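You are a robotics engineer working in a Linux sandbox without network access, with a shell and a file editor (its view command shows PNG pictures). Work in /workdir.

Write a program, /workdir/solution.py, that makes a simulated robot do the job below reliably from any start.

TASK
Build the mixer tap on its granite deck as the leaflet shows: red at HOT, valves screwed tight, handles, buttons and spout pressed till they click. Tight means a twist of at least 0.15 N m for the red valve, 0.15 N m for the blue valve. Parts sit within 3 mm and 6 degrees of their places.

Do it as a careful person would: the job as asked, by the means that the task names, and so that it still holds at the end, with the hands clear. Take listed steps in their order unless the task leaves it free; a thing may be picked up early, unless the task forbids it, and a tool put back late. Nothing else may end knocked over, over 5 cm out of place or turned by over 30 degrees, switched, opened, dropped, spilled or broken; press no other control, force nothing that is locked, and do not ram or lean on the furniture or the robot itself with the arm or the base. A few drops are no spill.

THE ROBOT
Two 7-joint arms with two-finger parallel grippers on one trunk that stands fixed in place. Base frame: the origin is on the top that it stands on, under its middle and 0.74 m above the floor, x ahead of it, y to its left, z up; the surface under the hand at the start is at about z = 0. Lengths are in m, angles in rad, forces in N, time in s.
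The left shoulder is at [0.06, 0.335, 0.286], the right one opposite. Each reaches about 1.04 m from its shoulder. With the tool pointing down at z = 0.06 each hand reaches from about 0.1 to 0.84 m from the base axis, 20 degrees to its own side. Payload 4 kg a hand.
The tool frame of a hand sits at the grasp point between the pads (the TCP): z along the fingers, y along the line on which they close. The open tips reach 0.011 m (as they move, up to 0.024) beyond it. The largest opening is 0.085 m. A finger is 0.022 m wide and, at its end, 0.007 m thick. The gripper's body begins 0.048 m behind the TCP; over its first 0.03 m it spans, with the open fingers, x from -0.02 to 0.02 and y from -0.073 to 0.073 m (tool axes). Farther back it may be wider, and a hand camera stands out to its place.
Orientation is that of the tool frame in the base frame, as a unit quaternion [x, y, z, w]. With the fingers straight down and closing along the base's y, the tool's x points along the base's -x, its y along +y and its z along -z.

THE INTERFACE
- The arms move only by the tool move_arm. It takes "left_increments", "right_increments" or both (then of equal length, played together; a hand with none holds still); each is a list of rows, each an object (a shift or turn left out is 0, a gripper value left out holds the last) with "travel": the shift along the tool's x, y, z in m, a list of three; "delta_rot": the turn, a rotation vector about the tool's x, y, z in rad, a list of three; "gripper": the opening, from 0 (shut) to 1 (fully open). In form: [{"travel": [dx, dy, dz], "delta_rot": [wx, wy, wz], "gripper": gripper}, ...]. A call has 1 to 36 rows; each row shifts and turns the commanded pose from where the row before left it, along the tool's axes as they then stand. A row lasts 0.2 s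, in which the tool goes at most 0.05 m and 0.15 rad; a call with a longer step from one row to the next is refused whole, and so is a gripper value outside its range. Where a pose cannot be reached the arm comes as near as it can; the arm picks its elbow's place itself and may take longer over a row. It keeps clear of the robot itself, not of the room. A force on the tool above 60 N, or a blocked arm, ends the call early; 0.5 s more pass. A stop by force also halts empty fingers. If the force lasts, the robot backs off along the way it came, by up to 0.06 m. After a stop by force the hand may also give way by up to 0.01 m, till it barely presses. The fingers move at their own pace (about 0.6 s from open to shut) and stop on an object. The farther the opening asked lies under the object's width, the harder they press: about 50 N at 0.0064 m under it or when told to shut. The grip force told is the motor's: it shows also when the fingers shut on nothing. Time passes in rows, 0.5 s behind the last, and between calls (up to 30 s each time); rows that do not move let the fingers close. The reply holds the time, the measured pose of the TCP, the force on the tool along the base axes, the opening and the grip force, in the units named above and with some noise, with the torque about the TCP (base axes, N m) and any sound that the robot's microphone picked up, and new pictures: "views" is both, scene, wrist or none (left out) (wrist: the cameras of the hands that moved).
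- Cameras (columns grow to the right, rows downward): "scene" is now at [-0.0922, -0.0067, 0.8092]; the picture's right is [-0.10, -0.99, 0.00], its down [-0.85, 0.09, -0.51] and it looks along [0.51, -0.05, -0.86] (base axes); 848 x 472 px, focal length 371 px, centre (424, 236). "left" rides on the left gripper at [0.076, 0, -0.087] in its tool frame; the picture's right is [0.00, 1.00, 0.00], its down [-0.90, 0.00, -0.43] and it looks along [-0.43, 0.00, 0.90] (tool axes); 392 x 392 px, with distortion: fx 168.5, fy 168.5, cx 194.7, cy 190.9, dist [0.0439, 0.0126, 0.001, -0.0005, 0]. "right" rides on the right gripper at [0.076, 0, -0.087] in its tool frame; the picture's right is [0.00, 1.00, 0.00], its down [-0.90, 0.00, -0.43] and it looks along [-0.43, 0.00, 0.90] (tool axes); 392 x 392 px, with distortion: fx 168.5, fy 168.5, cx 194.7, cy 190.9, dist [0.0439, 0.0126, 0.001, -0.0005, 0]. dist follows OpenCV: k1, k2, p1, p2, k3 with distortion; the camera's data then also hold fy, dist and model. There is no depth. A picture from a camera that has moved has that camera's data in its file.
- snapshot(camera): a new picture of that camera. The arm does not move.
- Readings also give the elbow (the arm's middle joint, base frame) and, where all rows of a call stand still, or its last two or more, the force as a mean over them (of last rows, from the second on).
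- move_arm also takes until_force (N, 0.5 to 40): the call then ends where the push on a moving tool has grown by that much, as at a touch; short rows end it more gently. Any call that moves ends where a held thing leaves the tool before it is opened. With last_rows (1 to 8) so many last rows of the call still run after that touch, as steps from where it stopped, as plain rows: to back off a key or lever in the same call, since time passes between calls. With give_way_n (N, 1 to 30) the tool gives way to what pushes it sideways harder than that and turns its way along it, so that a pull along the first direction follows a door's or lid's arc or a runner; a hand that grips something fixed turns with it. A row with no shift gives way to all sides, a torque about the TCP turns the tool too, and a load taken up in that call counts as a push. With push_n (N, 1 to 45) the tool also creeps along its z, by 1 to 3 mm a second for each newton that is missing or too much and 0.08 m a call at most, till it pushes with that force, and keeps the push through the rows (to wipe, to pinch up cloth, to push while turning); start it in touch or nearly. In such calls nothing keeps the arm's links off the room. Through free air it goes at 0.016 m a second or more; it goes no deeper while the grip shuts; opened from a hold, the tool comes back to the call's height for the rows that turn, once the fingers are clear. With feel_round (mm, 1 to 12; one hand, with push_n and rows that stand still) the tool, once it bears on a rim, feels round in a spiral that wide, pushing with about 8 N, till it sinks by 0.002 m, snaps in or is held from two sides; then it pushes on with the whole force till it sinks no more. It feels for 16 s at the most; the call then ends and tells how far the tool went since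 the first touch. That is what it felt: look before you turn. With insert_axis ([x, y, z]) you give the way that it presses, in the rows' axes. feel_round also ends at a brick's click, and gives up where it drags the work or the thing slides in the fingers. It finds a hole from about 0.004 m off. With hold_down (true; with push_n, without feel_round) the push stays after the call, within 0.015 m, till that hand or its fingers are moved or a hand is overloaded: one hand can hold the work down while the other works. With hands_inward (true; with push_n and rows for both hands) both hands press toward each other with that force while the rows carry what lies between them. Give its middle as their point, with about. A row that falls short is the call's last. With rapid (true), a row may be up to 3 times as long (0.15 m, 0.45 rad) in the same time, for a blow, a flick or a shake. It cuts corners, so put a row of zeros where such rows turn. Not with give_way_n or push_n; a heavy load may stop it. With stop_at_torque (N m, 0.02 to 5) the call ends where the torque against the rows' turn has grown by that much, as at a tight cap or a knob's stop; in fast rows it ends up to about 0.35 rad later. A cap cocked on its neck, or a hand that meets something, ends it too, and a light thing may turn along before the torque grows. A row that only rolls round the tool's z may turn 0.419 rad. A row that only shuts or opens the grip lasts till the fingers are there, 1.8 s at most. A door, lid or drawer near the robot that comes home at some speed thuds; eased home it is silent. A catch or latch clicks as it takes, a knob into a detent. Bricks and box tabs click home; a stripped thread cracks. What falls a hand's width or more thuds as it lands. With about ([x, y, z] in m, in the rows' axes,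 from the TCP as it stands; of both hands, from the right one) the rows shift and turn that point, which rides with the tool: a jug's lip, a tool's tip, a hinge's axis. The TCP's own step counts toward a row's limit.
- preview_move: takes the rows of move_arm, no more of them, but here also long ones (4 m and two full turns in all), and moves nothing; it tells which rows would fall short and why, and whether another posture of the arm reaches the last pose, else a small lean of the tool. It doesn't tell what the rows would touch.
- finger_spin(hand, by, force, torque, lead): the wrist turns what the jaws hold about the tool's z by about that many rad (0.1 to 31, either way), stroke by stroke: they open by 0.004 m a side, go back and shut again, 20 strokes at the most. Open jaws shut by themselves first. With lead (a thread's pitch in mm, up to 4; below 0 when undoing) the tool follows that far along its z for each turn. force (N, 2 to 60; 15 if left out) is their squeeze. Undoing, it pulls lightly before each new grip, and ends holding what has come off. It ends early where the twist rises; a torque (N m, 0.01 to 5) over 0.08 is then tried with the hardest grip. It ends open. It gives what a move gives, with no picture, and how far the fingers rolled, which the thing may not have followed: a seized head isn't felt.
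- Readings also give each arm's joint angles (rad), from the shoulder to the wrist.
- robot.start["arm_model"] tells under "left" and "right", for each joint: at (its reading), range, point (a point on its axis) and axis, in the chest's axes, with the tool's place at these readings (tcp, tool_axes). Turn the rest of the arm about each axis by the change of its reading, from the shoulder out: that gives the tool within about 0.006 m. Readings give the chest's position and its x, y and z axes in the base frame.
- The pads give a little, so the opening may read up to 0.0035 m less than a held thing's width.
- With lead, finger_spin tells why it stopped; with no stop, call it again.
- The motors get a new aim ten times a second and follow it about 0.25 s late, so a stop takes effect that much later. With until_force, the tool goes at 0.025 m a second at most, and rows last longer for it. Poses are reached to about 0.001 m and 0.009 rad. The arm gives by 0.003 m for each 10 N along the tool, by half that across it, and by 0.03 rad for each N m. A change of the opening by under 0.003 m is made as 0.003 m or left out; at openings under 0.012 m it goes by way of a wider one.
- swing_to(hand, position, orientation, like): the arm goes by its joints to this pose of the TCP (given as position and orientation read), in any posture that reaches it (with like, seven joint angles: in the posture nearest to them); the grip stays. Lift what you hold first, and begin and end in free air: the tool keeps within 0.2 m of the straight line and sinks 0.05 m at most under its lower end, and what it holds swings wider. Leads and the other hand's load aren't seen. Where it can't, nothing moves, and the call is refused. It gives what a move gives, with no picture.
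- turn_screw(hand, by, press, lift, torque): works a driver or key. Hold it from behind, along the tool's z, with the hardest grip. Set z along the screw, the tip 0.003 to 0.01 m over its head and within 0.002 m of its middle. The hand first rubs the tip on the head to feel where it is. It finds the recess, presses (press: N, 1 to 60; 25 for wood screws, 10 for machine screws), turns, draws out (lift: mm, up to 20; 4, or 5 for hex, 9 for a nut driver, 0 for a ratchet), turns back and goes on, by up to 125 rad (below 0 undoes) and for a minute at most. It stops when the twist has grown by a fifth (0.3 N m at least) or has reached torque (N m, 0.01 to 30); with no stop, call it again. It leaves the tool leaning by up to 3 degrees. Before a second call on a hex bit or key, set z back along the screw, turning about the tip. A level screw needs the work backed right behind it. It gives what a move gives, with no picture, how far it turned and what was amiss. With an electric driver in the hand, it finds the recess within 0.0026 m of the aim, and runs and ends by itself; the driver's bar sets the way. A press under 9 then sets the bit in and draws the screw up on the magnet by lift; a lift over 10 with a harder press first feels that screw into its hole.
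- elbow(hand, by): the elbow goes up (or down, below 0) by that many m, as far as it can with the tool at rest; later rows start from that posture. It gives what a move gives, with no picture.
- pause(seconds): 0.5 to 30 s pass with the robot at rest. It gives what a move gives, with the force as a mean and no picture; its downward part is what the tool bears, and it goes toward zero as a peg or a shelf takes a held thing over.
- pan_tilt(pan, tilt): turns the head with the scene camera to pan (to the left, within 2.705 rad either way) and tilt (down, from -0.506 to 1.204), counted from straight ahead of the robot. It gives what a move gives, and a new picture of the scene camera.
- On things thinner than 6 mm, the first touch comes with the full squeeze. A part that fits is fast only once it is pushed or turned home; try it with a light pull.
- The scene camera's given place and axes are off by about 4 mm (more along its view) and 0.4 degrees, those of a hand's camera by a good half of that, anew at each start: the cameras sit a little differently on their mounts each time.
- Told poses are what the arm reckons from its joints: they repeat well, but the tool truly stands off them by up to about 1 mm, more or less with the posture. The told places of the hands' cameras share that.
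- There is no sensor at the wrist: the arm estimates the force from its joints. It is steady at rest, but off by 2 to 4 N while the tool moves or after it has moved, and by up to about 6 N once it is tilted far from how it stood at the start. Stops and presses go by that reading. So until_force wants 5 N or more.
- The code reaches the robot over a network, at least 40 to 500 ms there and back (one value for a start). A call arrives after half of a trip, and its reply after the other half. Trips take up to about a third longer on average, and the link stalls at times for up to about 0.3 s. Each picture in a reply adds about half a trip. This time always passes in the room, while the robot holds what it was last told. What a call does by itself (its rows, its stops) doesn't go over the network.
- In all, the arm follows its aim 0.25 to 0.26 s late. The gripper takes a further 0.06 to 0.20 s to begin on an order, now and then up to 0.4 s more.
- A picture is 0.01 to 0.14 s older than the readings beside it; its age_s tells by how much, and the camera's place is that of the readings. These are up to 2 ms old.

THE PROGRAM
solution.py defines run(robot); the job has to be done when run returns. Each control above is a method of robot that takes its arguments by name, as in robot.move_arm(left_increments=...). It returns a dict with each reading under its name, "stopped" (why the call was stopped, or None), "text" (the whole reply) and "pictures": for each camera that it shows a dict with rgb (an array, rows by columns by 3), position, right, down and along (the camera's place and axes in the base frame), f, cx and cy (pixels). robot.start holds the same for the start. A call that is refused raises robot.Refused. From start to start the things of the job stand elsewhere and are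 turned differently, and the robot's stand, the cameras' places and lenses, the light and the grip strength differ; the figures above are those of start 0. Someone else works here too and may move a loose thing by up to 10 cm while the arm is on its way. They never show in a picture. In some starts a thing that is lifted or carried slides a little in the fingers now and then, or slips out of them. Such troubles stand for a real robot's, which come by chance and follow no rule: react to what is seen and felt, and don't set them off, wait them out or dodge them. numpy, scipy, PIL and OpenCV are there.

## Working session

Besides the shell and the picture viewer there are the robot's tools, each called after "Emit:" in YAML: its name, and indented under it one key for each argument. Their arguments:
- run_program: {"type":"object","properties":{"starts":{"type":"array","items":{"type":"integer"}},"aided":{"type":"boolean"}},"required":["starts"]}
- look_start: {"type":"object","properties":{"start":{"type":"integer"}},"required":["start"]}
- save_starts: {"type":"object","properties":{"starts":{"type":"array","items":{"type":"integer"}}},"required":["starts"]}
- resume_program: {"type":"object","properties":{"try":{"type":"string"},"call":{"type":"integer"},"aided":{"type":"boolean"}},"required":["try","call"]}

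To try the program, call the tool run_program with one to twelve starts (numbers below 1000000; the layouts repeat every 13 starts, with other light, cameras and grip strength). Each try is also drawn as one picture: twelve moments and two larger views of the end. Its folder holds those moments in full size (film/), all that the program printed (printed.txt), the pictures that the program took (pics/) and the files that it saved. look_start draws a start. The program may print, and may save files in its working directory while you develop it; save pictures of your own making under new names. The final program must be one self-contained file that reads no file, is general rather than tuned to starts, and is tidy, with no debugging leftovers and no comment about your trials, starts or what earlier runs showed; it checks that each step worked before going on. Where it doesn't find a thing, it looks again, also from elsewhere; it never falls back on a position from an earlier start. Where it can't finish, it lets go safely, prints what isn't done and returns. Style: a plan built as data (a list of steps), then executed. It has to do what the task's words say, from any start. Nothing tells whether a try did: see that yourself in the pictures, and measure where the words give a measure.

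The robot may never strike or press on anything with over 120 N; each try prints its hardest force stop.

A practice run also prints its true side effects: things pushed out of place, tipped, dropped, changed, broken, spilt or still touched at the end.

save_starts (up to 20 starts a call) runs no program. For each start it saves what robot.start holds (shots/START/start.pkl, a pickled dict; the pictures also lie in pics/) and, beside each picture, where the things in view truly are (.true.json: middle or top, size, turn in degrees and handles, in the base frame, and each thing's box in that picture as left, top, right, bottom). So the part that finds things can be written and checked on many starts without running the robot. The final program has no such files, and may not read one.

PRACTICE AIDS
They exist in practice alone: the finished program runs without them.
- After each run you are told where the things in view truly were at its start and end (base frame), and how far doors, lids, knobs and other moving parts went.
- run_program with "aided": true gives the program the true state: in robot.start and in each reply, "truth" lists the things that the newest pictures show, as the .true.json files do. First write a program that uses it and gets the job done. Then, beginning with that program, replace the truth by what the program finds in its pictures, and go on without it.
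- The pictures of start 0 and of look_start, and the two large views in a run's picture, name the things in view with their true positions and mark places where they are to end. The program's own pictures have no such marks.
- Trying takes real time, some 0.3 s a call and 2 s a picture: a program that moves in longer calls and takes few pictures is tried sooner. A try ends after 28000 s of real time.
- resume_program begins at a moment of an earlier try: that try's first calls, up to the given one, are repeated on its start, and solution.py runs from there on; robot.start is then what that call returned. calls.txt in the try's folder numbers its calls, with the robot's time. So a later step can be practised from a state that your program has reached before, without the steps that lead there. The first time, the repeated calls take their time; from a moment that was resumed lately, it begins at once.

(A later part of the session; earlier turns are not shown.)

```bash
cd /workdir && cat > dev/rec.sh <<'EOF'
#!/bin/bash
for f in runs/$1*/trace.txt; do echo "#### $f"; awk '/^=====/{d=0; printf "\n%s ", $0} /^dropped/{d=1} /^(SETBACK|FETCH|FAILED|RECOVERED|Traceback|.*Error)/{print; next} d&&/^(study|plan|spots|dropped)/{print}' $f | sed -e 's/array//g; s/np.float64//g; s/np.float32//g; s/  */ /g; s/\[ /[/g; s/\.[0-9]\?\([] ]\)/\1/g; s/ yaw -\?[0-9]*//; s/(\(0\.[0-9]*\))/\1/g' | cut -c1-${2:-170}; done
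EOF
chmod +x dev/rec.sh; dev/rec.sh 023 | awk 'length>0' | awk '/^study/ && /\(0\.(0|1[0-6])/ {n++; next} {if(n) print "  ("n" empty studies)"; n=0; print}' | cut -c1-150 | head -150
```

```text
#### runs/023_start1/trace.txt
===== red valve (hot) dropped 1
study [683 -329 0 ] 4 (0.55, 0, ([684.7, -328.8, 39]), 'TRUE [0 -0 0] tilt 0')
RECOVERED 0 TRUE [0 -0 0 ] tilt 0
===== rosette (cold) dropped 1
study [672 -232 0 ] 4 (0.64, 0, ([670 , -234.8, 13]), 'TRUE [-0 -0 0] tilt 0')
RECOVERED 0 TRUE [-0 -0 0 ] tilt 0
===== shroud (hot) dropped 5
  (1 empty studies)
spots [374 63 0 ] [] []
spots [302 -29 0 ] [] []
spots [334 -72 9 ] [] []
spots [234 39 9] [] [(([33.5, 24 , 0 ]), 0.27)]
study [33 24 0 ] 2 (0.23, 98, ([92.7, 15 , 22]), 'TRUE [21 -166 -157] tilt 0')
spots [441 -173 72] [] [(([468.7, -245.8, 96]), 0.22), (([436.4, -168.8, 105 ]), 0.23), (([372 , -109 , 82]), 0.29), (([511.7, -237.8, 93]), 0.25), ((
study [372 -109 72] 4 (0.22, 89, ([378.4, -116.5, 91]), 'TRUE [66 132 -52] tilt 0')
study [379 -103 72] 4 (0.25, 159, ([379.9, -98.3, 92]), 'TRUE [-69 71 102] tilt 0')
study [511 -237 72] 4 (0.21, 180, ([501.5, -242.9, 86]), 'TRUE [178 256 62] tilt 0')
spots [133 150 9 ] [] [(([-10.8, 28.5, 0 ]), 0.34), (([35.3, -22.8, 0 ]), 0.33), (([203.8, 355 , 0 ]), 0.31), (([35.8, 26 , 0 ]), 0.28)]
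study [-10 28 0 ] 0 None
study [35 -22 0 ] 1 None
study [203 355 0 ] 3 (0.32, 95, ([192.5, 354.5, 20]), 'TRUE [6 -333 -146] tilt 0')
plan left cost 1.89 lean -0.68 0.79 to tilt 0 [201 60 9 ] room 157.3
SETBACK the fingers did not close on it as they should
study [192 354 0 ] 3 (0.2, 92, ([215.9, 329 , 19]), 'TRUE [0 -299 -144] tilt 0')
spots [192 354 0 ] [] [(([75.7, 345.5, 0 ]), 0.46), (([25.4, 388.7, 0 ]), 0.23)]
study [75 345 0 ] 0 None
study [25 388 0 ] 0 None
spots [133 150 9 ] [] [(([-12.8, 30.7, 0 ]), 0.34), (([35.3, -22.8, 0 ]), 0.33), (([203.8, 355 , 0 ]), 0.3), (([33.8, 28.3, 0 ]), 0.3)]
study [-12 30 0 ] 0 None
study [35 -22 0 ] 1 None
study [203 355 0 ] 3 (0.35, 95, ([221.6, 324.7, 17]), 'TRUE [3 -293 -144] tilt 0')
plan left cost 1.79 lean -0.68 0.78 to tilt 0 [198 63 9 ] room 123.6
SETBACK the fingers did not close on it as they should
study [221 324 0 ] 3 (0.21, 94, ([253 , 296.3, 37]), 'TRUE [25 -249 -147] tilt 0')
spots [221 324 0 ] [] [(([50.2, 354.6, 0 ]), 0.36), (([9.3, 314.9, 0 ]), 0.24)]
study [50 354 0 ] 0 None
study [9 314 0 ] 0 None
spots [133 150 9 ] [] [(([-12.8, 30.7, 0 ]), 0.34), (([33.3, -20.6, 0 ]), 0.33), (([201.8, 357.2, 0 ]), 0.3), (([33.8, 28.3, 0 ]), 0.3)]
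study [-12 30 0 ] 0 None
study [33 -20 0 ] 1 None
study [201 357 0 ] 3 (0.34, 95, ([220.5, 325.7, 18]), 'TRUE [5 -293 -146] tilt 0')
plan left cost 1 lean -0.68 0.79 to tilt 0 [202 61 9 ] room 125.1
SETBACK the fingers did not close on it as they should
study [220 325 0 ] 3 (0.23, 90, ([194.5, 350.3, 20]), 'TRUE [-3 -333 -136] tilt 0')
spots [220 325 0 ] [] [(([49 , 355.7, 0 ]), 0.33)]
study [49 355 0 ] 0 None
spots [133 150 9 ] [] [(([-12.8, 30.7, 0 ]), 0.35), (([35.3, -22.8, 0 ]), 0.33), (([203.8, 355 , 0 ]), 0.3), (([33.5, 24 , 0 ]), 0.29)]
study [-12 30 0 ] 0 None
study [35 -22 0 ] 1 None
study [203 355 0 ] 3 (0.34, 95, ([222.6, 323.8, 20]), 'TRUE [6 -290 -147] tilt 0')
plan left cost 1.89 lean -0.68 0.78 to tilt 0 [199 62 9 ] room 123.2
SETBACK the fingers did not close on it as they should
FAILED
===== sleeve (hot) dropped 2
study [326 112 0 ] 4 (0.81, 0, ([337.4, 91.4, 16]), 'TRUE [0 -0 0] tilt 0')
RECOVERED 0 TRUE [0 -0 0 ] tilt 0
===== cross handle (cold) dropped 2
study [263 -30 0 ] 4 (0.35, 0, ([283.3, -39.9, 25]), 'TRUE [-0 -0 0] tilt 0')
RECOVERED 0 TRUE [-0 -0 0] tilt 0
===== collar (middle) dropped 5
  (1 empty studies)
spots [589 -365 0 ] [] [(([518.7, -538.8, 0 ]), 0.32)]
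  (1 empty studies)
spots [580 -316 0 ] [] []
spots [645 -351 9] [] [(([816.8, -242.2, 0 ]), 0.4), (([853.2, -268.6, 0 ]), 0.35), (([780.4, -215.7, 0 ]), 0.32)]
study [816 -242 0 ] 4 (0.23, 92, ([791.6, -245.3, 20]), 'TRUE [-58 169 -220] tilt 0')
study [853 -268 0 ] 4 (0.23, 96, ([806.2, -298.7, 22]), 'TRUE [-46 244 -160] tilt 0')
study [780 -215 0 ] 4 (0.2, 94, ([802.6, -255.5, 22]), 'TRUE [-47 185 -222] tilt 0')
spots [523 -262 9 ] [] []
spots [766 -439 9 ] [] [(([821.6, -245.7, 0 ]), 0.36), (([858 , -272.2, 0 ]), 0.33), (([890.9, -303.5, 0 ]), 0.29), (([785.2, -219.3, 0 ]), 0.28)]
study [821 -245 0 ] 4 (0.17, 93, ([797.3, -250.4, 24]), 'TRUE [-50 178 -219] tilt 0')
  (2 empty studies)
spots [441 -173 72] [] [(([504.7, -239.4, 91]), 0.25), (([444.8, -175.5, 103]), 0.22), (([374.8, -104.4, 90]), 0.29), (([504.6, -239.5, 91]), 0.25), (
study [373 -103 72] 4 (0.2, 13, ([373.2, -112.3, 92]), 'TRUE [5 -219 -9] tilt 0')
study [374 -104 72] 4 (0.21, 15, ([373.7, -112.7, 92]), 'TRUE [4 -219 -14] tilt 0')
study [444 -177 72] 4 (0.17, 90, ([439.5, -171.8, 105 ]), 'TRUE [17 -96 90] tilt 0')
spots [334 -72 9 ] [] []
spots [302 -29 0 ] [] []
spots [234 39 9] [] [(([25.3, -11.7, 0 ]), 0.27), (([23.5, 35.2, 0 ]), 0.27)]
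study [25 -11 0 ] 0 None
study [23 35 0 ] 1 None
spots [133 150 9 ] [] [(([-12.8, 30.7, 0 ]), 0.34), (([33.3, -20.6, 0 ]), 0.33), (([203.8, 355 , 0 ]), 0.31), (([33.8, 28.3, 0 ]), 0.29)]
study [-12 30 0 ] 0 None
study [33 -20 0 ] 1 None
study [203 355 0 ] 3 (0.29, 94, ([250.9, 295.9, 24]), 'TRUE [-47 -594 -222] tilt 0')
plan left cost 1.86 lean -0.68 0.77 to tilt 0 [209 54 9 ] room 100.7
SETBACK the fingers did not close on it as they should
  (1 empty studies)
spots [250 295 0 ] [] [(([66.6, 313.3, 0 ]), 0.23)]
study [66 313 0 ] 0 None
spots [133 150 9 ] [] [(([-12.8, 30.7, 0 ]), 0.34), (([35.3, -22.8, 0 ]), 0.33), (([201.8, 357.2, 0 ]), 0.31), (([33.8, 28.3, 0 ]), 0.29)]
study [-12 30 0 ] 0 None
study [35 -22 0 ] 1 None
study [201 357 0 ] 3 (0.29, 95, ([219.9, 326.9, 22]), 'TRUE [-50 -638 -220] tilt 0')
plan left cost 1.89 lean -0.68 0.79 to tilt 0 [209 54 9 ] room 131.2
SETBACK the fingers did not close on it as they should
study [219 326 0 ] 3 (0.18, 90, ([192.5, 351.4, 22]), 'TRUE [-66 -676 -209] tilt 0')
spots [219 326 0 ] [] [(([52.8, 361.1, 0 ]), 0.33), (([20.5, 329.7, 0 ]), 0.25)]
study [52 361 0 ] 0 None
study [20 329 0 ] 0 None
spots [133 150 9 ] [] [(([-12.8, 30.7, 0 ]), 0.34), (([33.3, -20.6, 0 ]), 0.32), (([201.8, 357.2, 0 ]), 0.3), (([33.8, 28.3, 0 ]), 0.29)]
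study [-12 30 0 ] 0 None
study [33 -20 0 ] 1 None
study [201 357 0 ] 3 (0.27, 95, ([250 , 296.6, 22]), 'TRUE [-47 -596 -220 ] tilt 0')
spots [234 39 9] [] [(([21.5, 37.4, 0 ]), 0.28), (([25.3, -11.7, 0 ]), 0.27)]
study [21 37 0 ] 1 None
study [25 -11 0 ] 0 None
spots [302 -29 0 ] [] []
spots [334 -72 9 ] [] []
spots [441 -173 72] [] [(([505 , -239.3, 91]), 0.26), (([444.7, -176.2, 104]), 0.27), (([373.9, -103.2, 88]), 0.27), (([503.7, -240.4, 94]), 0.21), ((
  (1 empty studies)
study [373 -103 72] 4 (0.21, 15, ([379.5, -100.7, 93]), 'TRUE [193 110 29] tilt 0')
study [373 -103 72] 4 (0.21, 16, ([373 , -112.5, 92]), 'TRUE [5 -219 -12] tilt 0')
spots [523 -262 9 ] [] []
spots [580 -316 0 ] [] []
spots [645 -351 9] [] [(([814.3, -240.4, 0 ]), 0.39), (([850.7, -266.9, 0 ]), 0.35), (([777.9, -214 , 0 ]), 0.31)]
study [814 -240 0 ] 4 (0.23, 94, ([796 , -249.1, 23]), 'TRUE [-51 175 -221] tilt 0')
study [850 -266 0 ] 4 (0.21, 96, ([808.4, -300 , 23]), 'TRUE [-46 245 -162] tilt 0')
study [777 -214 0 ] 4 (0.22, 93, ([755.1, -208.8, 22]), 'TRUE [-54 117 -220] tilt 0')
spots [766 -439 9 ] [] [(([819.2, -243.9, 0 ]), 0.36), (([855.6, -270.4, 0 ]), 0.33), (([888.5, -301.7, 0 ]), 0.29), (([782.8, -217.5, 0 ]), 0.28)]
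study [819 -243 0 ] 4 (0.19, 93, ([798.9, -252.1, 23]), 'TRUE [-53 180 -219] tilt 0')
  (2 empty studies)
SETBACK the collar is not found
FAILED
#### runs/023_start2/trace.txt
===== red valve (hot) dropped 5
  (1 empty studies)
spots [492 -336 0 ] [] [(([443.8, -247.2, 0 ]), 0.51), (([531.4, -503 , 0 ]), 0.47), (([659.3, -430.2, 0 ]), 0.43), (([631.2, -503 , 0 ]), 0.37)]
study [443 -247 0 ] 4 (0.37, 92, ([434.5, -244.5, 21 ]), 'TRUE [-0 -0 -0] tilt 90')
plan right cost 9.39 lean -0.01 -0.01 to tilt 92 [443 -280 23] room 0.7
study [443 -308 0 ] 4 (0.34, 92, ([443 , -299.1, 21 ]), 'TRUE [-0 0 -0] tilt 90')
plan right cost 9.29 lean -0.01 -0.01 to tilt 92 [373 -237 23] room -1.2
study [349 -251 0 ] 4 (0.27, 98, ([359.6, -247.7, 19]), 'TRUE [-1 -0 -0] tilt 90')
plan right cost 7 lean 0.11 -0.02 to tilt 90 [430 -302 22] room 4.6
SETBACK the fingers met something on their way down
study [359 -247 0 ] 4 (0.36, 93, ([359.4, -247.2, 20]), 'TRUE [-0 0 -0] tilt 90')
plan right cost 7.83 lean -0.01 -0.01 to tilt 93 [448 -265 23] room 14.9
SETBACK the fingers did not close on it as they should
study [359 -247 0 ] 4 (0.36, 92, ([361.6, -246.8, 21 ]), 'TRUE [0 -0 -0] tilt 90')
plan right cost 7.84 lean -0.01 -0.01 to tilt 92 [448 -265 23] room 13.8
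study [448 -293 0 ] 4 (0.37, 93, ([448 , -283.9, 20]), 'TRUE [-0 1 0] tilt 90')
plan right cost 9 lean -0.13 -0.13 to tilt 93 [373 -237 23] room 8.9
study [349 -251 0 ] 4 (0.28, 95, ([357.4, -246.5, 20]), 'TRUE [-0 -0 -0] tilt 90')
plan right cost 7.22 lean -0.01 -0.01 to tilt 95 [447 -271 24] room 15.5
study [447 -299 0 ] 4 (0.37, 92, ([447.3, -289.8, 20]), 'TRUE [-0 0 -0] tilt 90')
plan right cost 9 lean -0.13 -0.13 to tilt 92 [373 -237 23] room 4.5
SETBACK the red valve does not stay upright
study [349 -251 0 ] 4 (0.29, 92, ([358.8, -246.8, 20]), 'TRUE [-0 0 -0] tilt 90')
plan right cost 7.36 lean -0.01 -0.01 to tilt 92 [447 -269 23] room 15.2
```

```bash
cd /workdir; ls; ls dev; wc -l dev/c*.py; cat dev/mk.sh; ls runs | tail -20
```

```text
dev
pics
runs
shots
solution.py
start0
state
v
bak4
base.py
c1_vision.py
c1b_scene.py
c2_parts.py
c2b_stray.py
c3_hand.py
c4_job.py
c4_job_old.py
c9_run.py
cal0.py
cases.pkl
crop.py
crop2.py
e1.py
e2.py
e3.py
e4.py
e5.py
geo.py
geo2.py
geo3.py
lib.py
mk.sh
mkcases.py
notes.py
odd.py
old_stray.py
p1.py
p2.py
p3.py
p4.py
rec.sh
show.py
spy.py
t_arm.py
t_c.py
t_c2.py
t_c5.py
t_cal.py
t_find.py
t_m.py
t_nut.py
t_ov.py
t_pf.py
t_scene.py
t_so.py
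t_sp2.py
t_sp3.py
t_spout.py
t_stray.py
t_stray2.py
t_top.py
t_w.py
t_watch.py
t_watch2.py
t_watch3.py
x1.py
x2.py
x3.py
x4.py
   477 dev/c1_vision.py
    63 dev/c1b_scene.py
   185 dev/c2_parts.py
   141 dev/c2b_stray.py
   206 dev/c3_hand.py
   663 dev/c4_job.py
   405 dev/c4_job_old.py
   104 dev/c9_run.py
    69 dev/cal0.py
    17 dev/crop.py
    16 dev/crop2.py
  2346 total
#!/bin/bash
# mk.sh until
cd /workdir; cat dev/c1_vision.py dev/c2_parts.py dev/c1b_scene.py dev/c2b_stray.py dev/c3_hand.py dev/c4_job.py dev/spy.py dev/c9_run.py $2 > solution.py; echo "UNTIL = ${1:-16}" >> solution.py; python3 -c "import solution"
020_start2
020_start3
020_start5
020_start6
020_start7
020_start8
020_start9
021_start10
021_start11
021_start3
021_start8
022_start1
022_start2
022_start5
022_start7
022_start9
023_start1
023_start2
023_start5
023_start9
```

```bash
cd /workdir; cat dev/c1_vision.py dev/c2_parts.py
```

```text
import itertools
from contextlib import suppress
from dataclasses import dataclass

import cv2
import numpy as np
from scipy.ndimage import distance_transform_edt, gaussian_filter1d
from scipy.optimize import least_squares
from scipy.signal import fftconvolve
from scipy.spatial.transform import Rotation

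# ----------------------------------------------------------------------------------------------
# Poses: 4 x 4 matrices, lengths in m
# ----------------------------------------------------------------------------------------------

UP = np.array([0.0, 0.0, 1.0])
DOWNWARD = np.diag([-1.0, 1.0, -1.0, 1.0])


def pose(position=(0, 0, 0), turn=(0, 0, 0)):
    matrix = np.eye(4)
    matrix[:3, :3] = Rotation.from_rotvec(turn).as_matrix()
    matrix[:3, 3] = position
    return matrix


def upright(position, yaw=0.0):
    return pose(position, yaw * UP)


def tool_down(position, yaw):
    """The tool with its fingers down and its camera looking along the heading `yaw`."""
    return upright(position, yaw) @ DOWNWARD


def shifted(frame, shift):
    return pose(shift) @ frame


def raised_to(frame, z):
    return shifted(frame, (z - frame[2, 3]) * UP)


def carry(frame, points):
    return np.asarray(points) @ frame[:3, :3].T + frame[:3, 3]


def turn_of(frame):
    return Rotation.from_matrix(frame[:3, :3]).as_rotvec()


def yaw_of(frame):
    return np.arctan2(-frame[0, 1], frame[1, 1])


def tilt_of(frame):
    return np.arccos(np.clip(frame[2, 2], -1, 1))


def wrap(angle, period=2 * np.pi):
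    return (angle + period / 2) % period - period / 2


def heading(angle):
    return np.stack([np.cos(angle), np.sin(angle), 0 * angle], -1)


def unit(vectors):
    return vectors / np.maximum(norm(vectors, axis=-1, keepdims=True), 1e-12)


inverse = np.linalg.inv
norm = np.linalg.norm

# ----------------------------------------------------------------------------------------------
# Pictures
# ----------------------------------------------------------------------------------------------

GREY = np.array([1, 1, 1]) / 3
BRASS = np.array([0.45, 0.25, -0.8])
RED = np.array([1.0, -1.0, 0.0])
BLUE = np.array([-1.0, 0.0, 1.0])
CLEAR_BELOW = 0.12  # the gripper shows farther than this under the optical axis of a hand's camera


def camera_frame(picture):
    frame = pose(picture["position"])
    axes = np.stack([picture["right"], picture["down"], picture["along"]], 1)
    frame[:3, :3] = Rotation.from_matrix(axes).as_matrix()
    return frame


class View:
    """A picture, the pose of its camera and, for a hand's camera, that of the tool."""

    def __init__(self, picture, frame, tool=None, clear_below=CLEAR_BELOW):
        self.picture, self.frame, self.tool, self.clear_below = picture, frame, tool, clear_below
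        self.eye = frame[:3, 3]
        self.rgb = np.asarray(picture["rgb"], np.float32)

    def with_mount(self, mount):
        return View(self.picture, self.tool @ mount, self.tool)

    def moved(self, change):
        return View(self.picture, change @ self.frame, change @ self.tool)

    def whole(self):
        """The view with what lies between and beside the fingers."""
        return View(self.picture, self.frame, self.tool, 0.7)

    def project(self, points):
        lens = self.picture
        local = (points - self.eye) @ self.frame[:3, :3]
        depth = np.maximum(local[..., 2], 1e-3)
        x, y = local[..., 0] / depth, local[..., 1] / depth
        k1, k2, p1, p2, k3 = lens.get("dist", np.zeros(5))
        r2 = np.minimum(x * x + y * y, 4.0)
        gain = 1 + r2 * (k1 + r2 * (k2 + r2 * k3))
        across = x * gain + 2 * p1 * x * y + p2 * (r2 + 2 * x * x)
        down = y * gain + p1 * (r2 + 2 * y * y) + 2 * p2 * x * y
        return np.stack([lens["f"] * across + lens["cx"], lens.get("fy", lens["f"]) * down + lens["cy"]], -1)

    def sample(self, points):
        """The colours at a 2-d array of points, and whether each point is in sight."""
        pixels = self.project(points).astype(np.float32)
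        column, row = pixels[..., 0], pixels[..., 1]
        rows, columns = self.rgb.shape[:2]
        if self.tool is not None:
            rows = min(rows, self.picture["cy"] + self.clear_below * self.picture["f"])
        seen = (column > 2) & (column < columns - 3) & (row > 2) & (row < rows - 3)
        return cv2.remap(self.rgb, column, row, cv2.INTER_CUBIC, borderMode=cv2.BORDER_REPLICATE), seen


def grid(frame, half_x, half_y, step):
    """Points on the x-y plane of a frame; rows run along x."""
    xs, ys = (step * np.arange(-round(half / step), round(half / step) + 1) for half in (half_x, half_y))
    x, y = np.meshgrid(xs, ys, indexing="ij")
    return carry(frame, np.stack([x, y, 0 * x], -1))


def blur(image, sigma):
    return cv2.GaussianBlur(image, (0, 0), sigma)


def ramp(values, low, high):
    return np.clip((values - low) / (high - low), 0, 1).astype(np.float32)


# ----------------------------------------------------------------------------------------------
# Fitting a shape's edges to pictures
# ----------------------------------------------------------------------------------------------

@dataclass
class Edge:
    """Points of an edge in the part's frame and the way across it.

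    Where a wall of height `wall` hangs under the edge and faces the camera, the wall's foot is what is seen.
    `tint` is the mix of colours that rises across the edge; without it any change of colour counts.
    """
    points: np.ndarray
    across: np.ndarray
    tint: np.ndarray = None
    wall: float = 0.0

    def seen_from(self, eye):
        """The points, the way across, and the normals of the planes of sight through the edge."""
        facing = np.sum(self.across * (eye - self.points), -1, keepdims=True) > 0
        points = self.points - facing * self.wall * UP
        normals = np.cross(np.cross(self.across, UP), points - eye)
        return points, self.across, normals / np.sum(normals * self.across, -1, keepdims=True)


@dataclass
class Tube:
    """Points on the middle line of a tube; its two outlines are what is seen."""
    points: np.ndarray
    radius: float
    tint: np.ndarray = None

    def seen_from(self, eye):
        along = unit(np.gradient(self.points, axis=0))
        side = np.cross(along, eye - self.points)
        lift = self.radius / norm(side, axis=-1, keepdims=True)
        side = unit(side)
        toward, side = np.cross(side, along) * lift, side * np.sqrt(np.maximum(1 - lift ** 2, 0))
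        across = np.concatenate([toward + side, toward - side], -2)
        return np.vstack([self.points] * 2) + self.radius * across, across, across


@dataclass
class Balls:
    middles: np.ndarray
    radius: float
    tint = None

    def seen_from(self, eye):
        sight = unit(eye.ravel() - self.middles)
        side = unit(np.cross(sight, UP))
        across = np.vstack([x * side + y * np.cross(sight, side) for x, y, _ in heading(np.arange(16) * np.pi / 8)])
        return np.tile(self.middles, (16, 1)) + self.radius * across, across, across


class Turned:
    """The creases and outlines of a shape turned on a lathe, as far as it doesn't hide them itself."""
    tint = None

    def __init__(self, *profile):
        """The profile is a line of (radius, z), in mm, that runs up the outside."""
        solid = cv2.fillPoly(np.zeros((240, 110), np.uint8), [np.int32(np.multiply(profile, 4))], 1)
        self.solid = cv2.erode(solid, np.ones((3, 3)))
        profile = np.divide(profile, 1000)
        self.points = np.vstack([circle(radius, z).points for radius, z in profile if radius])
        self.walls = np.array([(radius, z) for (radius, low), (upper, high) in zip(profile, profile[1:])
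                               if radius == upper for z in np.arange(low + 0.001, high, 0.0015)])

    def seen_from(self, eye):
        eye, (radii, heights) = eye.ravel(), np.vstack([self.walls] * 2).T
        aside = np.arccos(np.minimum(radii / norm(eye[:2]), 1)) * np.repeat((1, -1), len(self.walls))
        outlines = heading(np.arctan2(eye[1], eye[0]) + aside) * radii[:, None] + np.outer(heights, UP)
        points = np.vstack([self.points, outlines])
        along = np.vstack([np.cross(UP, self.points), 0 * outlines + UP])
        rays = points[:, None] + unit(eye - points)[:, None] * np.geomspace(0.0015, 0.05, 24)[:, None]
        cells = np.float32([norm(rays[..., :2], axis=2), rays[..., 2]]) * 4000
        in_sight = ~cv2.remap(self.solid, *cells, cv2.INTER_NEAREST).any(1)
        across = unit(np.cross(along, eye - points))[in_sight]
        return points[in_sight], across, across


def circle(radius, z=0.0, tint=None, wall=0.0, y=0.0):
    across = heading(np.linspace(0, 2 * np.pi, 48, endpoint=False))
    return Edge(across * radius + (0, y, z), across, tint, wall)


def repeated(points, across, count):
    """An edge made of `count` copies of a piece, turned evenly about z."""
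    turns = [upright((0, 0, 0), 2 * np.pi * i / count) for i in range(count)]
    return Edge(*(np.vstack([carry(turn, piece) for turn in turns]) for piece in (points, across)))


def measure_edge(view, frame, edge, reach):
    """How far the strongest change in the picture lies across an edge of a part at `frame`.

    Gives those gaps, how they follow a small move of the frame, and the number of points in sight.
    """
    points, across, normals = edge.seen_from(carry(inverse(frame), view.eye))
    step = 1e-4
    offsets = step * np.arange(-round(reach / step) - 6, round(reach / step) + 7)
    colours, seen = view.sample(carry(frame, points[:, None] + across[:, None] * offsets[:, None]))
    slope = gaussian_filter1d(colours, 3, axis=1, order=1, mode="nearest")[:, 6:-6] * 10
    strength = norm(slope, axis=2) / np.sqrt(3) if edge.tint is None else np.maximum(slope @ edge.tint, 0)
    best, seen = strength.argmax(1), seen.all(1)
    found = seen & (best > 0) & (best < strength.shape[1] - 1) & (strength.max(1) > 2.0)
    return offsets[6:-6][best[found]], np.hstack([normals, np.cross(points, normals)])[found], seen.sum()


@dataclass
class Fit:
    frame: np.ndarray
    support: float  # share of the edges' points in sight that lie on an edge in the pictures
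    sigma: np.ndarray


def fit_edges(views, frame, edges, spread, reaches=(0.002, 0.0012, 0.0008)):
    """Move `frame` so that the edges lie on those in the views.

    `spread` is how far off it may be: x, y, z and the turns about them, in its own axes.
    """
    spread = np.maximum(np.asarray(spread, float), 1e-7)
    spread = np.concatenate([spread, np.full(len(edges), 2e-4)])  # blur makes each edge seem to swell
    state = np.zeros(len(spread))
    for reach in reaches:
        for _ in range(2):
            current = frame @ pose(state[:3], state[3:6])
            slopes, gaps, total = [np.zeros((0, len(spread)))], [np.zeros(0)], 0
            for view in views:
                for index, edge in enumerate(edges):
                    gap, slope, in_sight = measure_edge(view, current, edge, reach)
                    total += in_sight
                    swell = np.zeros((len(gap), len(edges)))
                    swell[:, index] = 1
                    slopes.append(np.hstack([slope, swell]))
                    gaps.append(gap - state[6 + index])
            slope, gap = np.vstack(slopes), np.concatenate(gaps)
            change = np.zeros(len(spread))
            for scale in (reach, reach / 2, 3e-4, 2.5e-4, 2.5e-4):
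                weight = 1 / (1 + ((gap - slope @ change) / scale) ** 2) / 6e-4 ** 2
                normal = slope.T @ (slope * weight[:, None]) + np.diag(spread ** -2)
                change = np.linalg.solve(normal, slope.T @ (gap * weight) - state / spread ** 2)
            state += change
    support = np.sum(abs(gap - slope @ change) < 4e-4) / max(total, 30)
    return Fit(frame @ pose(state[:3], state[3:6]), support, np.sqrt(np.diag(inverse(normal)))[:6])


def ring_scores(views, frame, half, edges, step=0.00075):
    """Places on the x-y plane of `frame`, and how well level edges fit the views there (up to 1)."""
    scores = 0
    for edge in edges:
        points = grid(shifted(frame, edge.points[0, 2] * UP), *half, step)
        fields, sights = zip(*(edge_field(view, points, edge.tint) for view in views))
        field = np.sum(fields, 0) / np.maximum(np.sum(sights, 0), min(len(views), 1.5))
        cells = np.round(edge.points[:, :2] / step).astype(int)
        size = abs(cells).max()
        kernel = np.zeros((2 * size + 1, 2 * size + 1), complex)
        np.add.at(kernel, tuple((size - cells).T), (edge.across @ (1, -1j, 0)) ** (2 if edge.tint is None else 1))
        scores = scores + fftconvolve(field, kernel, "same").real / len(cells) / len(edges)
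    return grid(frame, *half, step), scores


def edge_scores(views, frames, edge, slack):
    """For each of a stack of frames: how clearly the views show an edge there, within `slack` (up to 1)."""
    turns, places = frames[:, :3, :3], frames[:, None, :3, 3]
    total = count = 0
    for view in views:
        eyes = (view.eye - places) @ turns
        points, across, _ = edge.seen_from(eyes)
        along = unit(np.cross(across, eyes - points))
        around = [(points + slack * way) @ turns.transpose(0, 2, 1) + places for way in (across, along, -across, -along)]
        colours, seen = map(np.array, zip(*map(view.sample, around)))
        shades, seen = np.sqrt(np.maximum(colours, 0)), seen.all(0)
        over, beside = np.mean((shades[:2] - shades[2:]) ** 2, -1)
        total += np.sum(seen * (over - beside) / (over + beside + 0.3), 1)
        count += seen.sum(1)
    return total / np.maximum(count, min(len(views), 2) * seen.shape[1])


def best_turn(views, frame, edge, period, slack=0.0012):
    """The frame turned about its z so that the edge fits the views best, and how well it does."""
    yaws = np.arange(0, period, slack / norm(edge.points[:, :2], axis=1).max())
    frames = np.array([frame @ upright((0, 0, 0), yaw) for yaw in yaws])
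    scores = edge_scores(views, frames, edge, slack)
    return frames[scores.argmax()], scores.max()


def edge_field(view, points, tint):
    """The way across the edges at a grid of points, as complex numbers that are long where an edge is clear."""
    colours, seen = view.sample(points)
    shades = blur(np.sqrt(np.maximum(colours, 0)), 0.8)
    if tint is None:
        slope = np.gradient(shades, axis=0) + 1j * np.gradient(shades, axis=1)
        return seen * np.mean(slope ** 2, 2) / (np.mean(abs(slope) ** 2, 2) + 0.1 ** 2), seen
    slope = np.gradient(shades @ tint, axis=0) + 1j * np.gradient(shades @ tint, axis=1)
    return seen * slope / np.hypot(abs(slope), 0.15), seen


def peaks(points, scores, count, apart=0.012):
    """The best places, each with its score."""
    scores = scores.copy()
    for _ in range(count):
        best = np.unravel_index(scores.argmax(), scores.shape)
        yield points[best], scores[best]
        scores[norm(points - points[best], axis=-1) < apart] = -1


# ----------------------------------------------------------------------------------------------
# The deck. Its frame lies on the granite under the middle stub: x to the labels, y to COLD.
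# ----------------------------------------------------------------------------------------------

DECK_TOP = 0.073
DECK_HALF = (0.08, 0.14)
SOCKETS = {"hot": -0.09, "middle": 0.0, "cold": 0.09}
GRAIN_STEP = 0.0006


def grain(view, deck):
    """The granite's speckle as a view shows it, from above; NaN where it is out of sight."""
    colours, seen = view.sample(grid(deck, *DECK_HALF, GRAIN_STEP))
    grey = np.log(np.maximum(colours.mean(2), 0) + 10)
    return np.where(seen, blur(grey, 1.2) - blur(grey, 5), np.nan).astype(np.float32)


def match_grain(first, second, reach, half=16, stride=18):
    """Pairs of points in the deck's frame at which two speckle pictures are alike."""
    pairs = []
    searched = np.pad(np.nan_to_num(second), reach)
    for row in range(half, first.shape[0] - half, stride):
        for column in range(half, first.shape[1] - half, stride):
            window = np.s_[row - half:row + half + 1, column - half:column + half + 1]
            if np.isnan(first[window]).any() or np.isnan(second[window]).any():
                continue
            around = searched[row - half:row + half + 2 * reach + 1, column - half:column + half + 2 * reach + 1]
            score = cv2.matchTemplate(around, first[window], cv2.TM_CCOEFF_NORMED)
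            i, j = np.unravel_index(score.argmax(), score.shape)
            if score[i, j] > 0.7 and 0 < i < 2 * reach and 0 < j < 2 * reach:
                shift = (i - reach + vertex(*score[i - 1:i + 2, j]), j - reach + vertex(*score[i, j - 1:j + 2]))
                pairs.append([(row, column, 0), (row + shift[0], column + shift[1], 0)])
    middle = (first.shape[0] // 2, first.shape[1] // 2, 0)
    pairs = (np.reshape(pairs, (-1, 2, 3)) - middle) * GRAIN_STEP
    return pairs[:, 0], pairs[:, 1]


def vertex(before, peak, after):
    return 0.5 * (before - after) / min(before - 2 * peak + after, -1e-9)


def on_level(eye, rays, z):
    return eye + rays * ((z - eye[2]) / rays[:, 2])[:, None]


def calibrate(views, mount, deck):
    """The camera's pose on the tool, and the deck's height, at which all views of the granite agree."""
    state = np.zeros(7)
    for reach in (16, 4, 3):
        level = shifted(deck, state[6] * UP)
        views = [view.with_mount(mount @ pose(state[:3], state[3:6])) for view in views]
        grains = [grain(view, level) for view in views]
        pairs = []
        for i, first in enumerate(views):
            for j, second in enumerate(views[:i]):
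                here, there = match_grain(grains[i], grains[j], reach, stride=24)
                pairs.append([(view.tool, carry(inverse(view.frame) @ level, points))
                              for view, points in ((first, here), (second, there))])

        def misses(trial):
            camera = mount @ pose(trial[:3], trial[3:6])

            def hits(tool, rays):
                frame = tool @ camera
                return on_level(frame[:3, 3], rays @ frame[:3, :3].T, deck[2, 3] + trial[6])[:, :2]

            return np.concatenate([(hits(*a) - hits(*b)).ravel() for a, b in pairs] + [trial * 0.02]) * 1000

        state = least_squares(misses, state, loss="soft_l1", f_scale=0.2, x_scale=1e-3).x
    left = abs(misses(state))
    if len(left) < 300 or np.median(left) > 0.4:
        return None
    return mount @ pose(state[:3], state[3:6]), shifted(deck, state[6] * UP)


def register(view, deck, speckle, within=0.006):
    """Where the deck stands in a view, from a guess that is about right; None if the speckle doesn't match."""
    for reach in (round(within / GRAIN_STEP), 3):
        known, seen = match_grain(speckle, grain(view, deck), reach)
        if len(known) < 8:
            return None
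        eye = carry(inverse(deck), view.eye)

        def misses(trial):
            hits = on_level(eye, seen - eye, trial[2])
            return (carry(upright(trial[:3], trial[3]), known) - hits)[:, :2].ravel() * 1000

        start = np.append(np.median(seen - known, 0), 0)
        state = least_squares(misses, start, loss="cauchy", f_scale=0.25, x_scale=1e-3).x
        if np.sum(norm(misses(state).reshape(-1, 2), axis=1) < 0.6) < max(8, len(known) / 2):
            return None
        deck = deck @ upright(state[:3], state[3])
    return deck


def mosaic(views, deck):
    layers = np.ma.masked_invalid([grain(view, deck) for view in views])
    return np.ma.median(layers, axis=0).filled(np.nan).astype(np.float32)


def socket_edges():
    sizes = [(0.0145, 0.0265, y) if y else (0.0125, 0.0495, y) for y in SOCKETS.values()]
    return [circle(radius, height, -BRASS, height, y) for radius, height, y in sizes]


def find_sockets(views, deck):
    """The deck's frame from the mouths of its outer sockets, looked for near where they should be."""
    mouths = []
    for y in (SOCKETS["hot"], SOCKETS["cold"]):
        rims = [circle(0.0145, 0.0265, -BRASS), circle(0.009, 0.0265, BRASS)]
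        points, scores = ring_scores(views, deck @ pose((0, y, 0)), (0.045, 0.045), rims)
        mouths.append(next(peaks(points, scores, 1))[0])
    x, y, _ = mouths[1] - mouths[0]
    return upright(np.mean(mouths, 0), np.arctan2(-x, y))


def map_deck(views, deck):
    """The deck's frame, set on its brass sockets, and the granite's speckle in that frame."""
    deck = find_sockets(views, deck)
    speckle = mosaic(views, deck)
    found = [(view, register(view, deck, speckle)) for view in views]
    views = [view.moved(deck @ inverse(seen)) for view, seen in found if seen is not None]
    fit = fit_edges(views, deck, socket_edges(), (0.003, 0.003, 0, 0, 0, 0.03), (0.003, 0.002, 0.0012))
    return fit, mosaic(views, fit.frame)


# ----------------------------------------------------------------------------------------------
# The parts. A part's frame lies in the middle of its foot, with z up.
# ----------------------------------------------------------------------------------------------

MAT_TOP = 0.009
LEVEL_WITHIN = 0.1  # the tilt up to which a part counts as standing
ARCH_RADIUS = 0.045
TUBE_RADIUS = 0.0105
SPOUT_LEAN = pose(turn=(0, 0.05, 0))  # its weight tips it so far in its stand
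SPOUT_SPREAD = (0.008, 0.008, 0.001, 0.003, 0.005, 0.1)
SPIGOT = Tube(np.outer(np.linspace(0.003, 0.012, 16), UP), 0.0087, -BRASS)


@dataclass(eq=False)
class Kind:
    name: str
    bulk: list  # upright columns that contain it: x, y, top, radius
    stored: float  # height of its foot over the bench as it is laid out
    rings: list  # edges that look the same however it is turned
    width: float  # between the fingers
    tips: float  # height of the fingertips over its foot
    shoulder: tuple  # where the fingertips can press on it: their opening, and the height over its foot
    marks: Edge = None  # the edge that tells how it is turned
    symmetry: int = 0  # in how many turns it looks the same; 0 for a round part
    grip_yaws: tuple = tuple(np.radians(np.arange(0, 360, 30)))  # the hand's headings on it
    tint: np.ndarray = None

    @property
    def edges(self):
        return self.rings + ([self.marks] if self.marks else [])

    @property
    def height(self):
        return max(column[2] for column in self.bulk)

    @property
    def feet(self):
        return np.multiply(self.bulk, (1, 1, 0, 1))

    @property
    def middle(self):
        return np.array([np.mean(self.bulk, 0)[0], 0, self.height / 2])


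@dataclass(eq=False)
class Part:
    kind: Kind
    frame: np.ndarray
    score: float = 0.0

    @property
    def middle(self):
        return carry(self.frame, self.kind.middle)

    @property
    def columns(self):
        columns = carry_columns(self.frame, self.kind.bulk)
        if tilt_of(self.frame) > LEVEL_WITHIN:
            columns = np.vstack([carry_columns(self.frame, self.kind.feet), columns])
            columns[:, 2] += columns[:, 3] * np.sin(tilt_of(self.frame))
        return columns


def carry_columns(frame, columns):
    columns = np.array(columns)
    return np.column_stack([carry(frame, columns[:, :3]), columns[:, 3]])


def ring(name, height, radius, top_radii, width, tips):
    rims = [circle(size, height) for size in top_radii]
    return Kind(name, [(0, 0, height, radius)], MAT_TOP, rims, width, tips, (2 * top_radii[0] + 0.003, height))


def valve(name, tint):
    return Kind(name, [(0, 0, 0.028, 0.0142), (0, 0, 0.056, 0.004)], 0.012, [circle(0.0107, 0.028, -tint)],
                0.0265, 0.015, (0.012, 0.028), grip_yaws=tuple(np.radians(np.arange(30, 360, 60))), tint=tint)


def button(name, tint):
    rim = circle(0.0105, 0.014, -tint - GREY)
    return Kind(name, [(0, 0, 0.016, 0.011)], 0.0108, [rim], 0.022, 0.0085, (0, 0.0155), tint=tint)


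def plate():
    hole = circle(0.015, 0.01, y=SOCKETS["cold"])
    return Kind("cover plate", [(0, y, 0.01, 0.03) for y in np.linspace(-0.1, 0.1, 9)], 0.017, [circle(0.0131, 0.01)],
                0.056, 0.001, (0.034, 0.01), repeated(hole.points, hole.across, 2), 2, (np.pi / 2, -np.pi / 2))


def handle():
    across = heading(np.linspace(-2.2, 2.2, 13))
    knobs = repeated(across * 0.0055 + (0.0238, 0, 0.028), across, 4)
    return Kind("cross handle", [(0, 0, 0.0335, 0.029)], MAT_TOP, [circle(0.006, 0.033), circle(0.0133, 0.033)],
                0.0365, 0.012, (0.013, 0.033), knobs, 4, tuple(np.radians([45, 135, 225, 315])))


def spout():
    """Its x runs from the stem to the outlet."""
    bend = np.linspace(0, np.pi, 36)
    arch = np.stack([ARCH_RADIUS * (1 - np.cos(bend)), 0 * bend, 0.104 + ARCH_RADIUS * np.sin(bend)], 1)
    line = np.vstack([np.outer(np.arange(0.042, 0.103, 0.004), UP), arch])
    bulk = [(x, 0, z + TUBE_RADIUS, TUBE_RADIUS) for x, _, z in arch[::4]] + [(0, 0, 0.032, 0.02)]
    return Kind("spout", bulk, 0.012, [], 2 * TUBE_RADIUS, 0.095, (0.024, 0.029), Tube(line, TUBE_RADIUS), 1, (0, np.pi))


PLATE, HANDLE, SPOUT = plate(), handle(), spout()
RED_VALVE, BLUE_VALVE = valve("red valve", RED), valve("blue valve", BLUE)
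RED_BUTTON, BLUE_BUTTON = button("red button", RED), button("blue button", BLUE)
ROSETTE = ring("rosette", 0.01, 0.026, (0.0153, 0.0235), 0.052, 0.0015)
SHROUD = ring("shroud", 0.03, 0.0205, (0.0045, 0.0145), 0.041, 0.002)
SLEEVE = ring("sleeve", 0.016, 0.0075, (0.004, 0.0075), 0.015, 0.003)
COLLAR = ring("collar", 0.03, 0.021, (0.0132, 0.0197), 0.041, 0.012)
BUSH = ring("bush", 0.01, 0.0185, (0.0134, 0.018), 0.0368, 0.0015)


def hue(views, frame, kind):
    """How much redder than blue (or the other way round, as its kind asks) the top of a coloured part is."""
    points = carry(frame, kind.rings[0].points * (0.7, 0.7, 1))[None]
    colours = np.vstack([colour[seen] for colour, seen in (view.whole().sample(points) for view in views)])
    warm = np.sum(colours[:, 0] - colours[:, 2]) / max(np.sum(colours) / 3, 1)
    return warm * np.sign(kind.tint[0])


def ring_guesses(views, area, half, kind):
    for point, score in peaks(*ring_scores(views, area, half, kind.rings), 6):
        frame = upright(point, yaw_of(area))
        if kind.marks:
            frame, marked = best_turn(views, frame, kind.marks, 2 * np.pi / kind.symmetry)
            score = (score + 2 * marked) / 2.2
        if kind.tint is None or hue(views, frame, kind) > 0:
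            yield Part(kind, frame, score)


def spout_guesses(views, area, half):
    """Tries the spout's outline all over the area, turned about the crest of its arch."""
    views = [view.whole() for view in views]
    crests = grid(area, *np.subtract(half, 0.02), 0.005).reshape(-1, 3)
    sketch = Tube(SPOUT.marks.points[3::4], TUBE_RADIUS)
    guesses = []
    for yaw in np.radians(np.arange(0, 360, 10)):
        frames = np.tile(upright((0, 0, 0), yaw) @ SPOUT_LEAN, (len(crests), 1, 1))
        frames[:, :3, 3] = crests - ARCH_RADIUS * heading(yaw)
        scores = edge_scores(views, frames, sketch, 0.004)
        guesses += [(score, upright(foot, yaw) @ SPOUT_LEAN) for foot, score in peaks(frames[:, :3, 3], scores, 4)]
    for _, frame in sorted(guesses, key=lambda guess: -guess[0])[:30]:
        frame = fit_edges(views, frame, SPOUT.edges, SPOUT_SPREAD, (0.005, 0.003, 0.0015, 0.001)).frame
        yield Part(SPOUT, frame, 1.3 * edge_scores(views, frame[None], SPOUT.marks, 0.0015)[0])


def find_spigot(view, frame):
    """The foot of a spout that hangs at about `frame`, from a side view of its brass spigot; None if not seen."""
    points = grid(frame @ pose((0, 0, 0.0065), (np.pi / 2, 0, 0)), 0.045, 0.035, 0.001)
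    colours, seen = view.sample(points)
    brass = seen * ramp((colours[..., 1] - colours[..., 2]) / (colours.sum(2) + 15), 0.1, 0.22)
    middle, _ = next(peaks(points, blur(cv2.blur(brass, (17, 19)) - cv2.blur(brass, (25, 27)), 1), 1))
    guess = shifted(frame, middle - carry(frame, (0, 0, 0.0065)))
    fit = fit_edges([view], guess, [SPIGOT], (0.003, 0, 0, 0, 0, 0))
    return fit.frame[:3, 3] if fit.support > 0.5 else None


def guess_parts(views, area, half, kinds, levels=(None,)):
    """Parts that may stand in an area: as they are laid out, or with their feet at the given levels."""
    guesses = []
    for kind in dict.fromkeys(kinds):
        for level in levels:
            plane = raised_to(area, kind.stored if level is None else level)
            guesses += spout_guesses(views, plane, half) if kind is SPOUT else ring_guesses(views, plane, half, kind)
    return guesses


def choose_parts(guesses, wanted, known):
    """The best guesses for the wanted kinds (a list, with repeats) that stand clear of each other and the known."""
    wanted, found = list(wanted), []
    for guess in sorted(guesses, key=lambda part: -part.score):
        if guess.score > 0.55 and guess.kind in wanted and not any(overlap(guess, part) for part in known + found):
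            wanted.remove(guess.kind)
            found.append(guess)
    return found


def overlap(first, second):
    a, b = (part.columns[-1:] if part.kind is SPOUT else part.columns for part in (first, second))
    return (norm(a[:, None, :2] - b[:, :2], axis=2) < 0.8 * (a[:, None, 3] + b[:, 3])).any()
```

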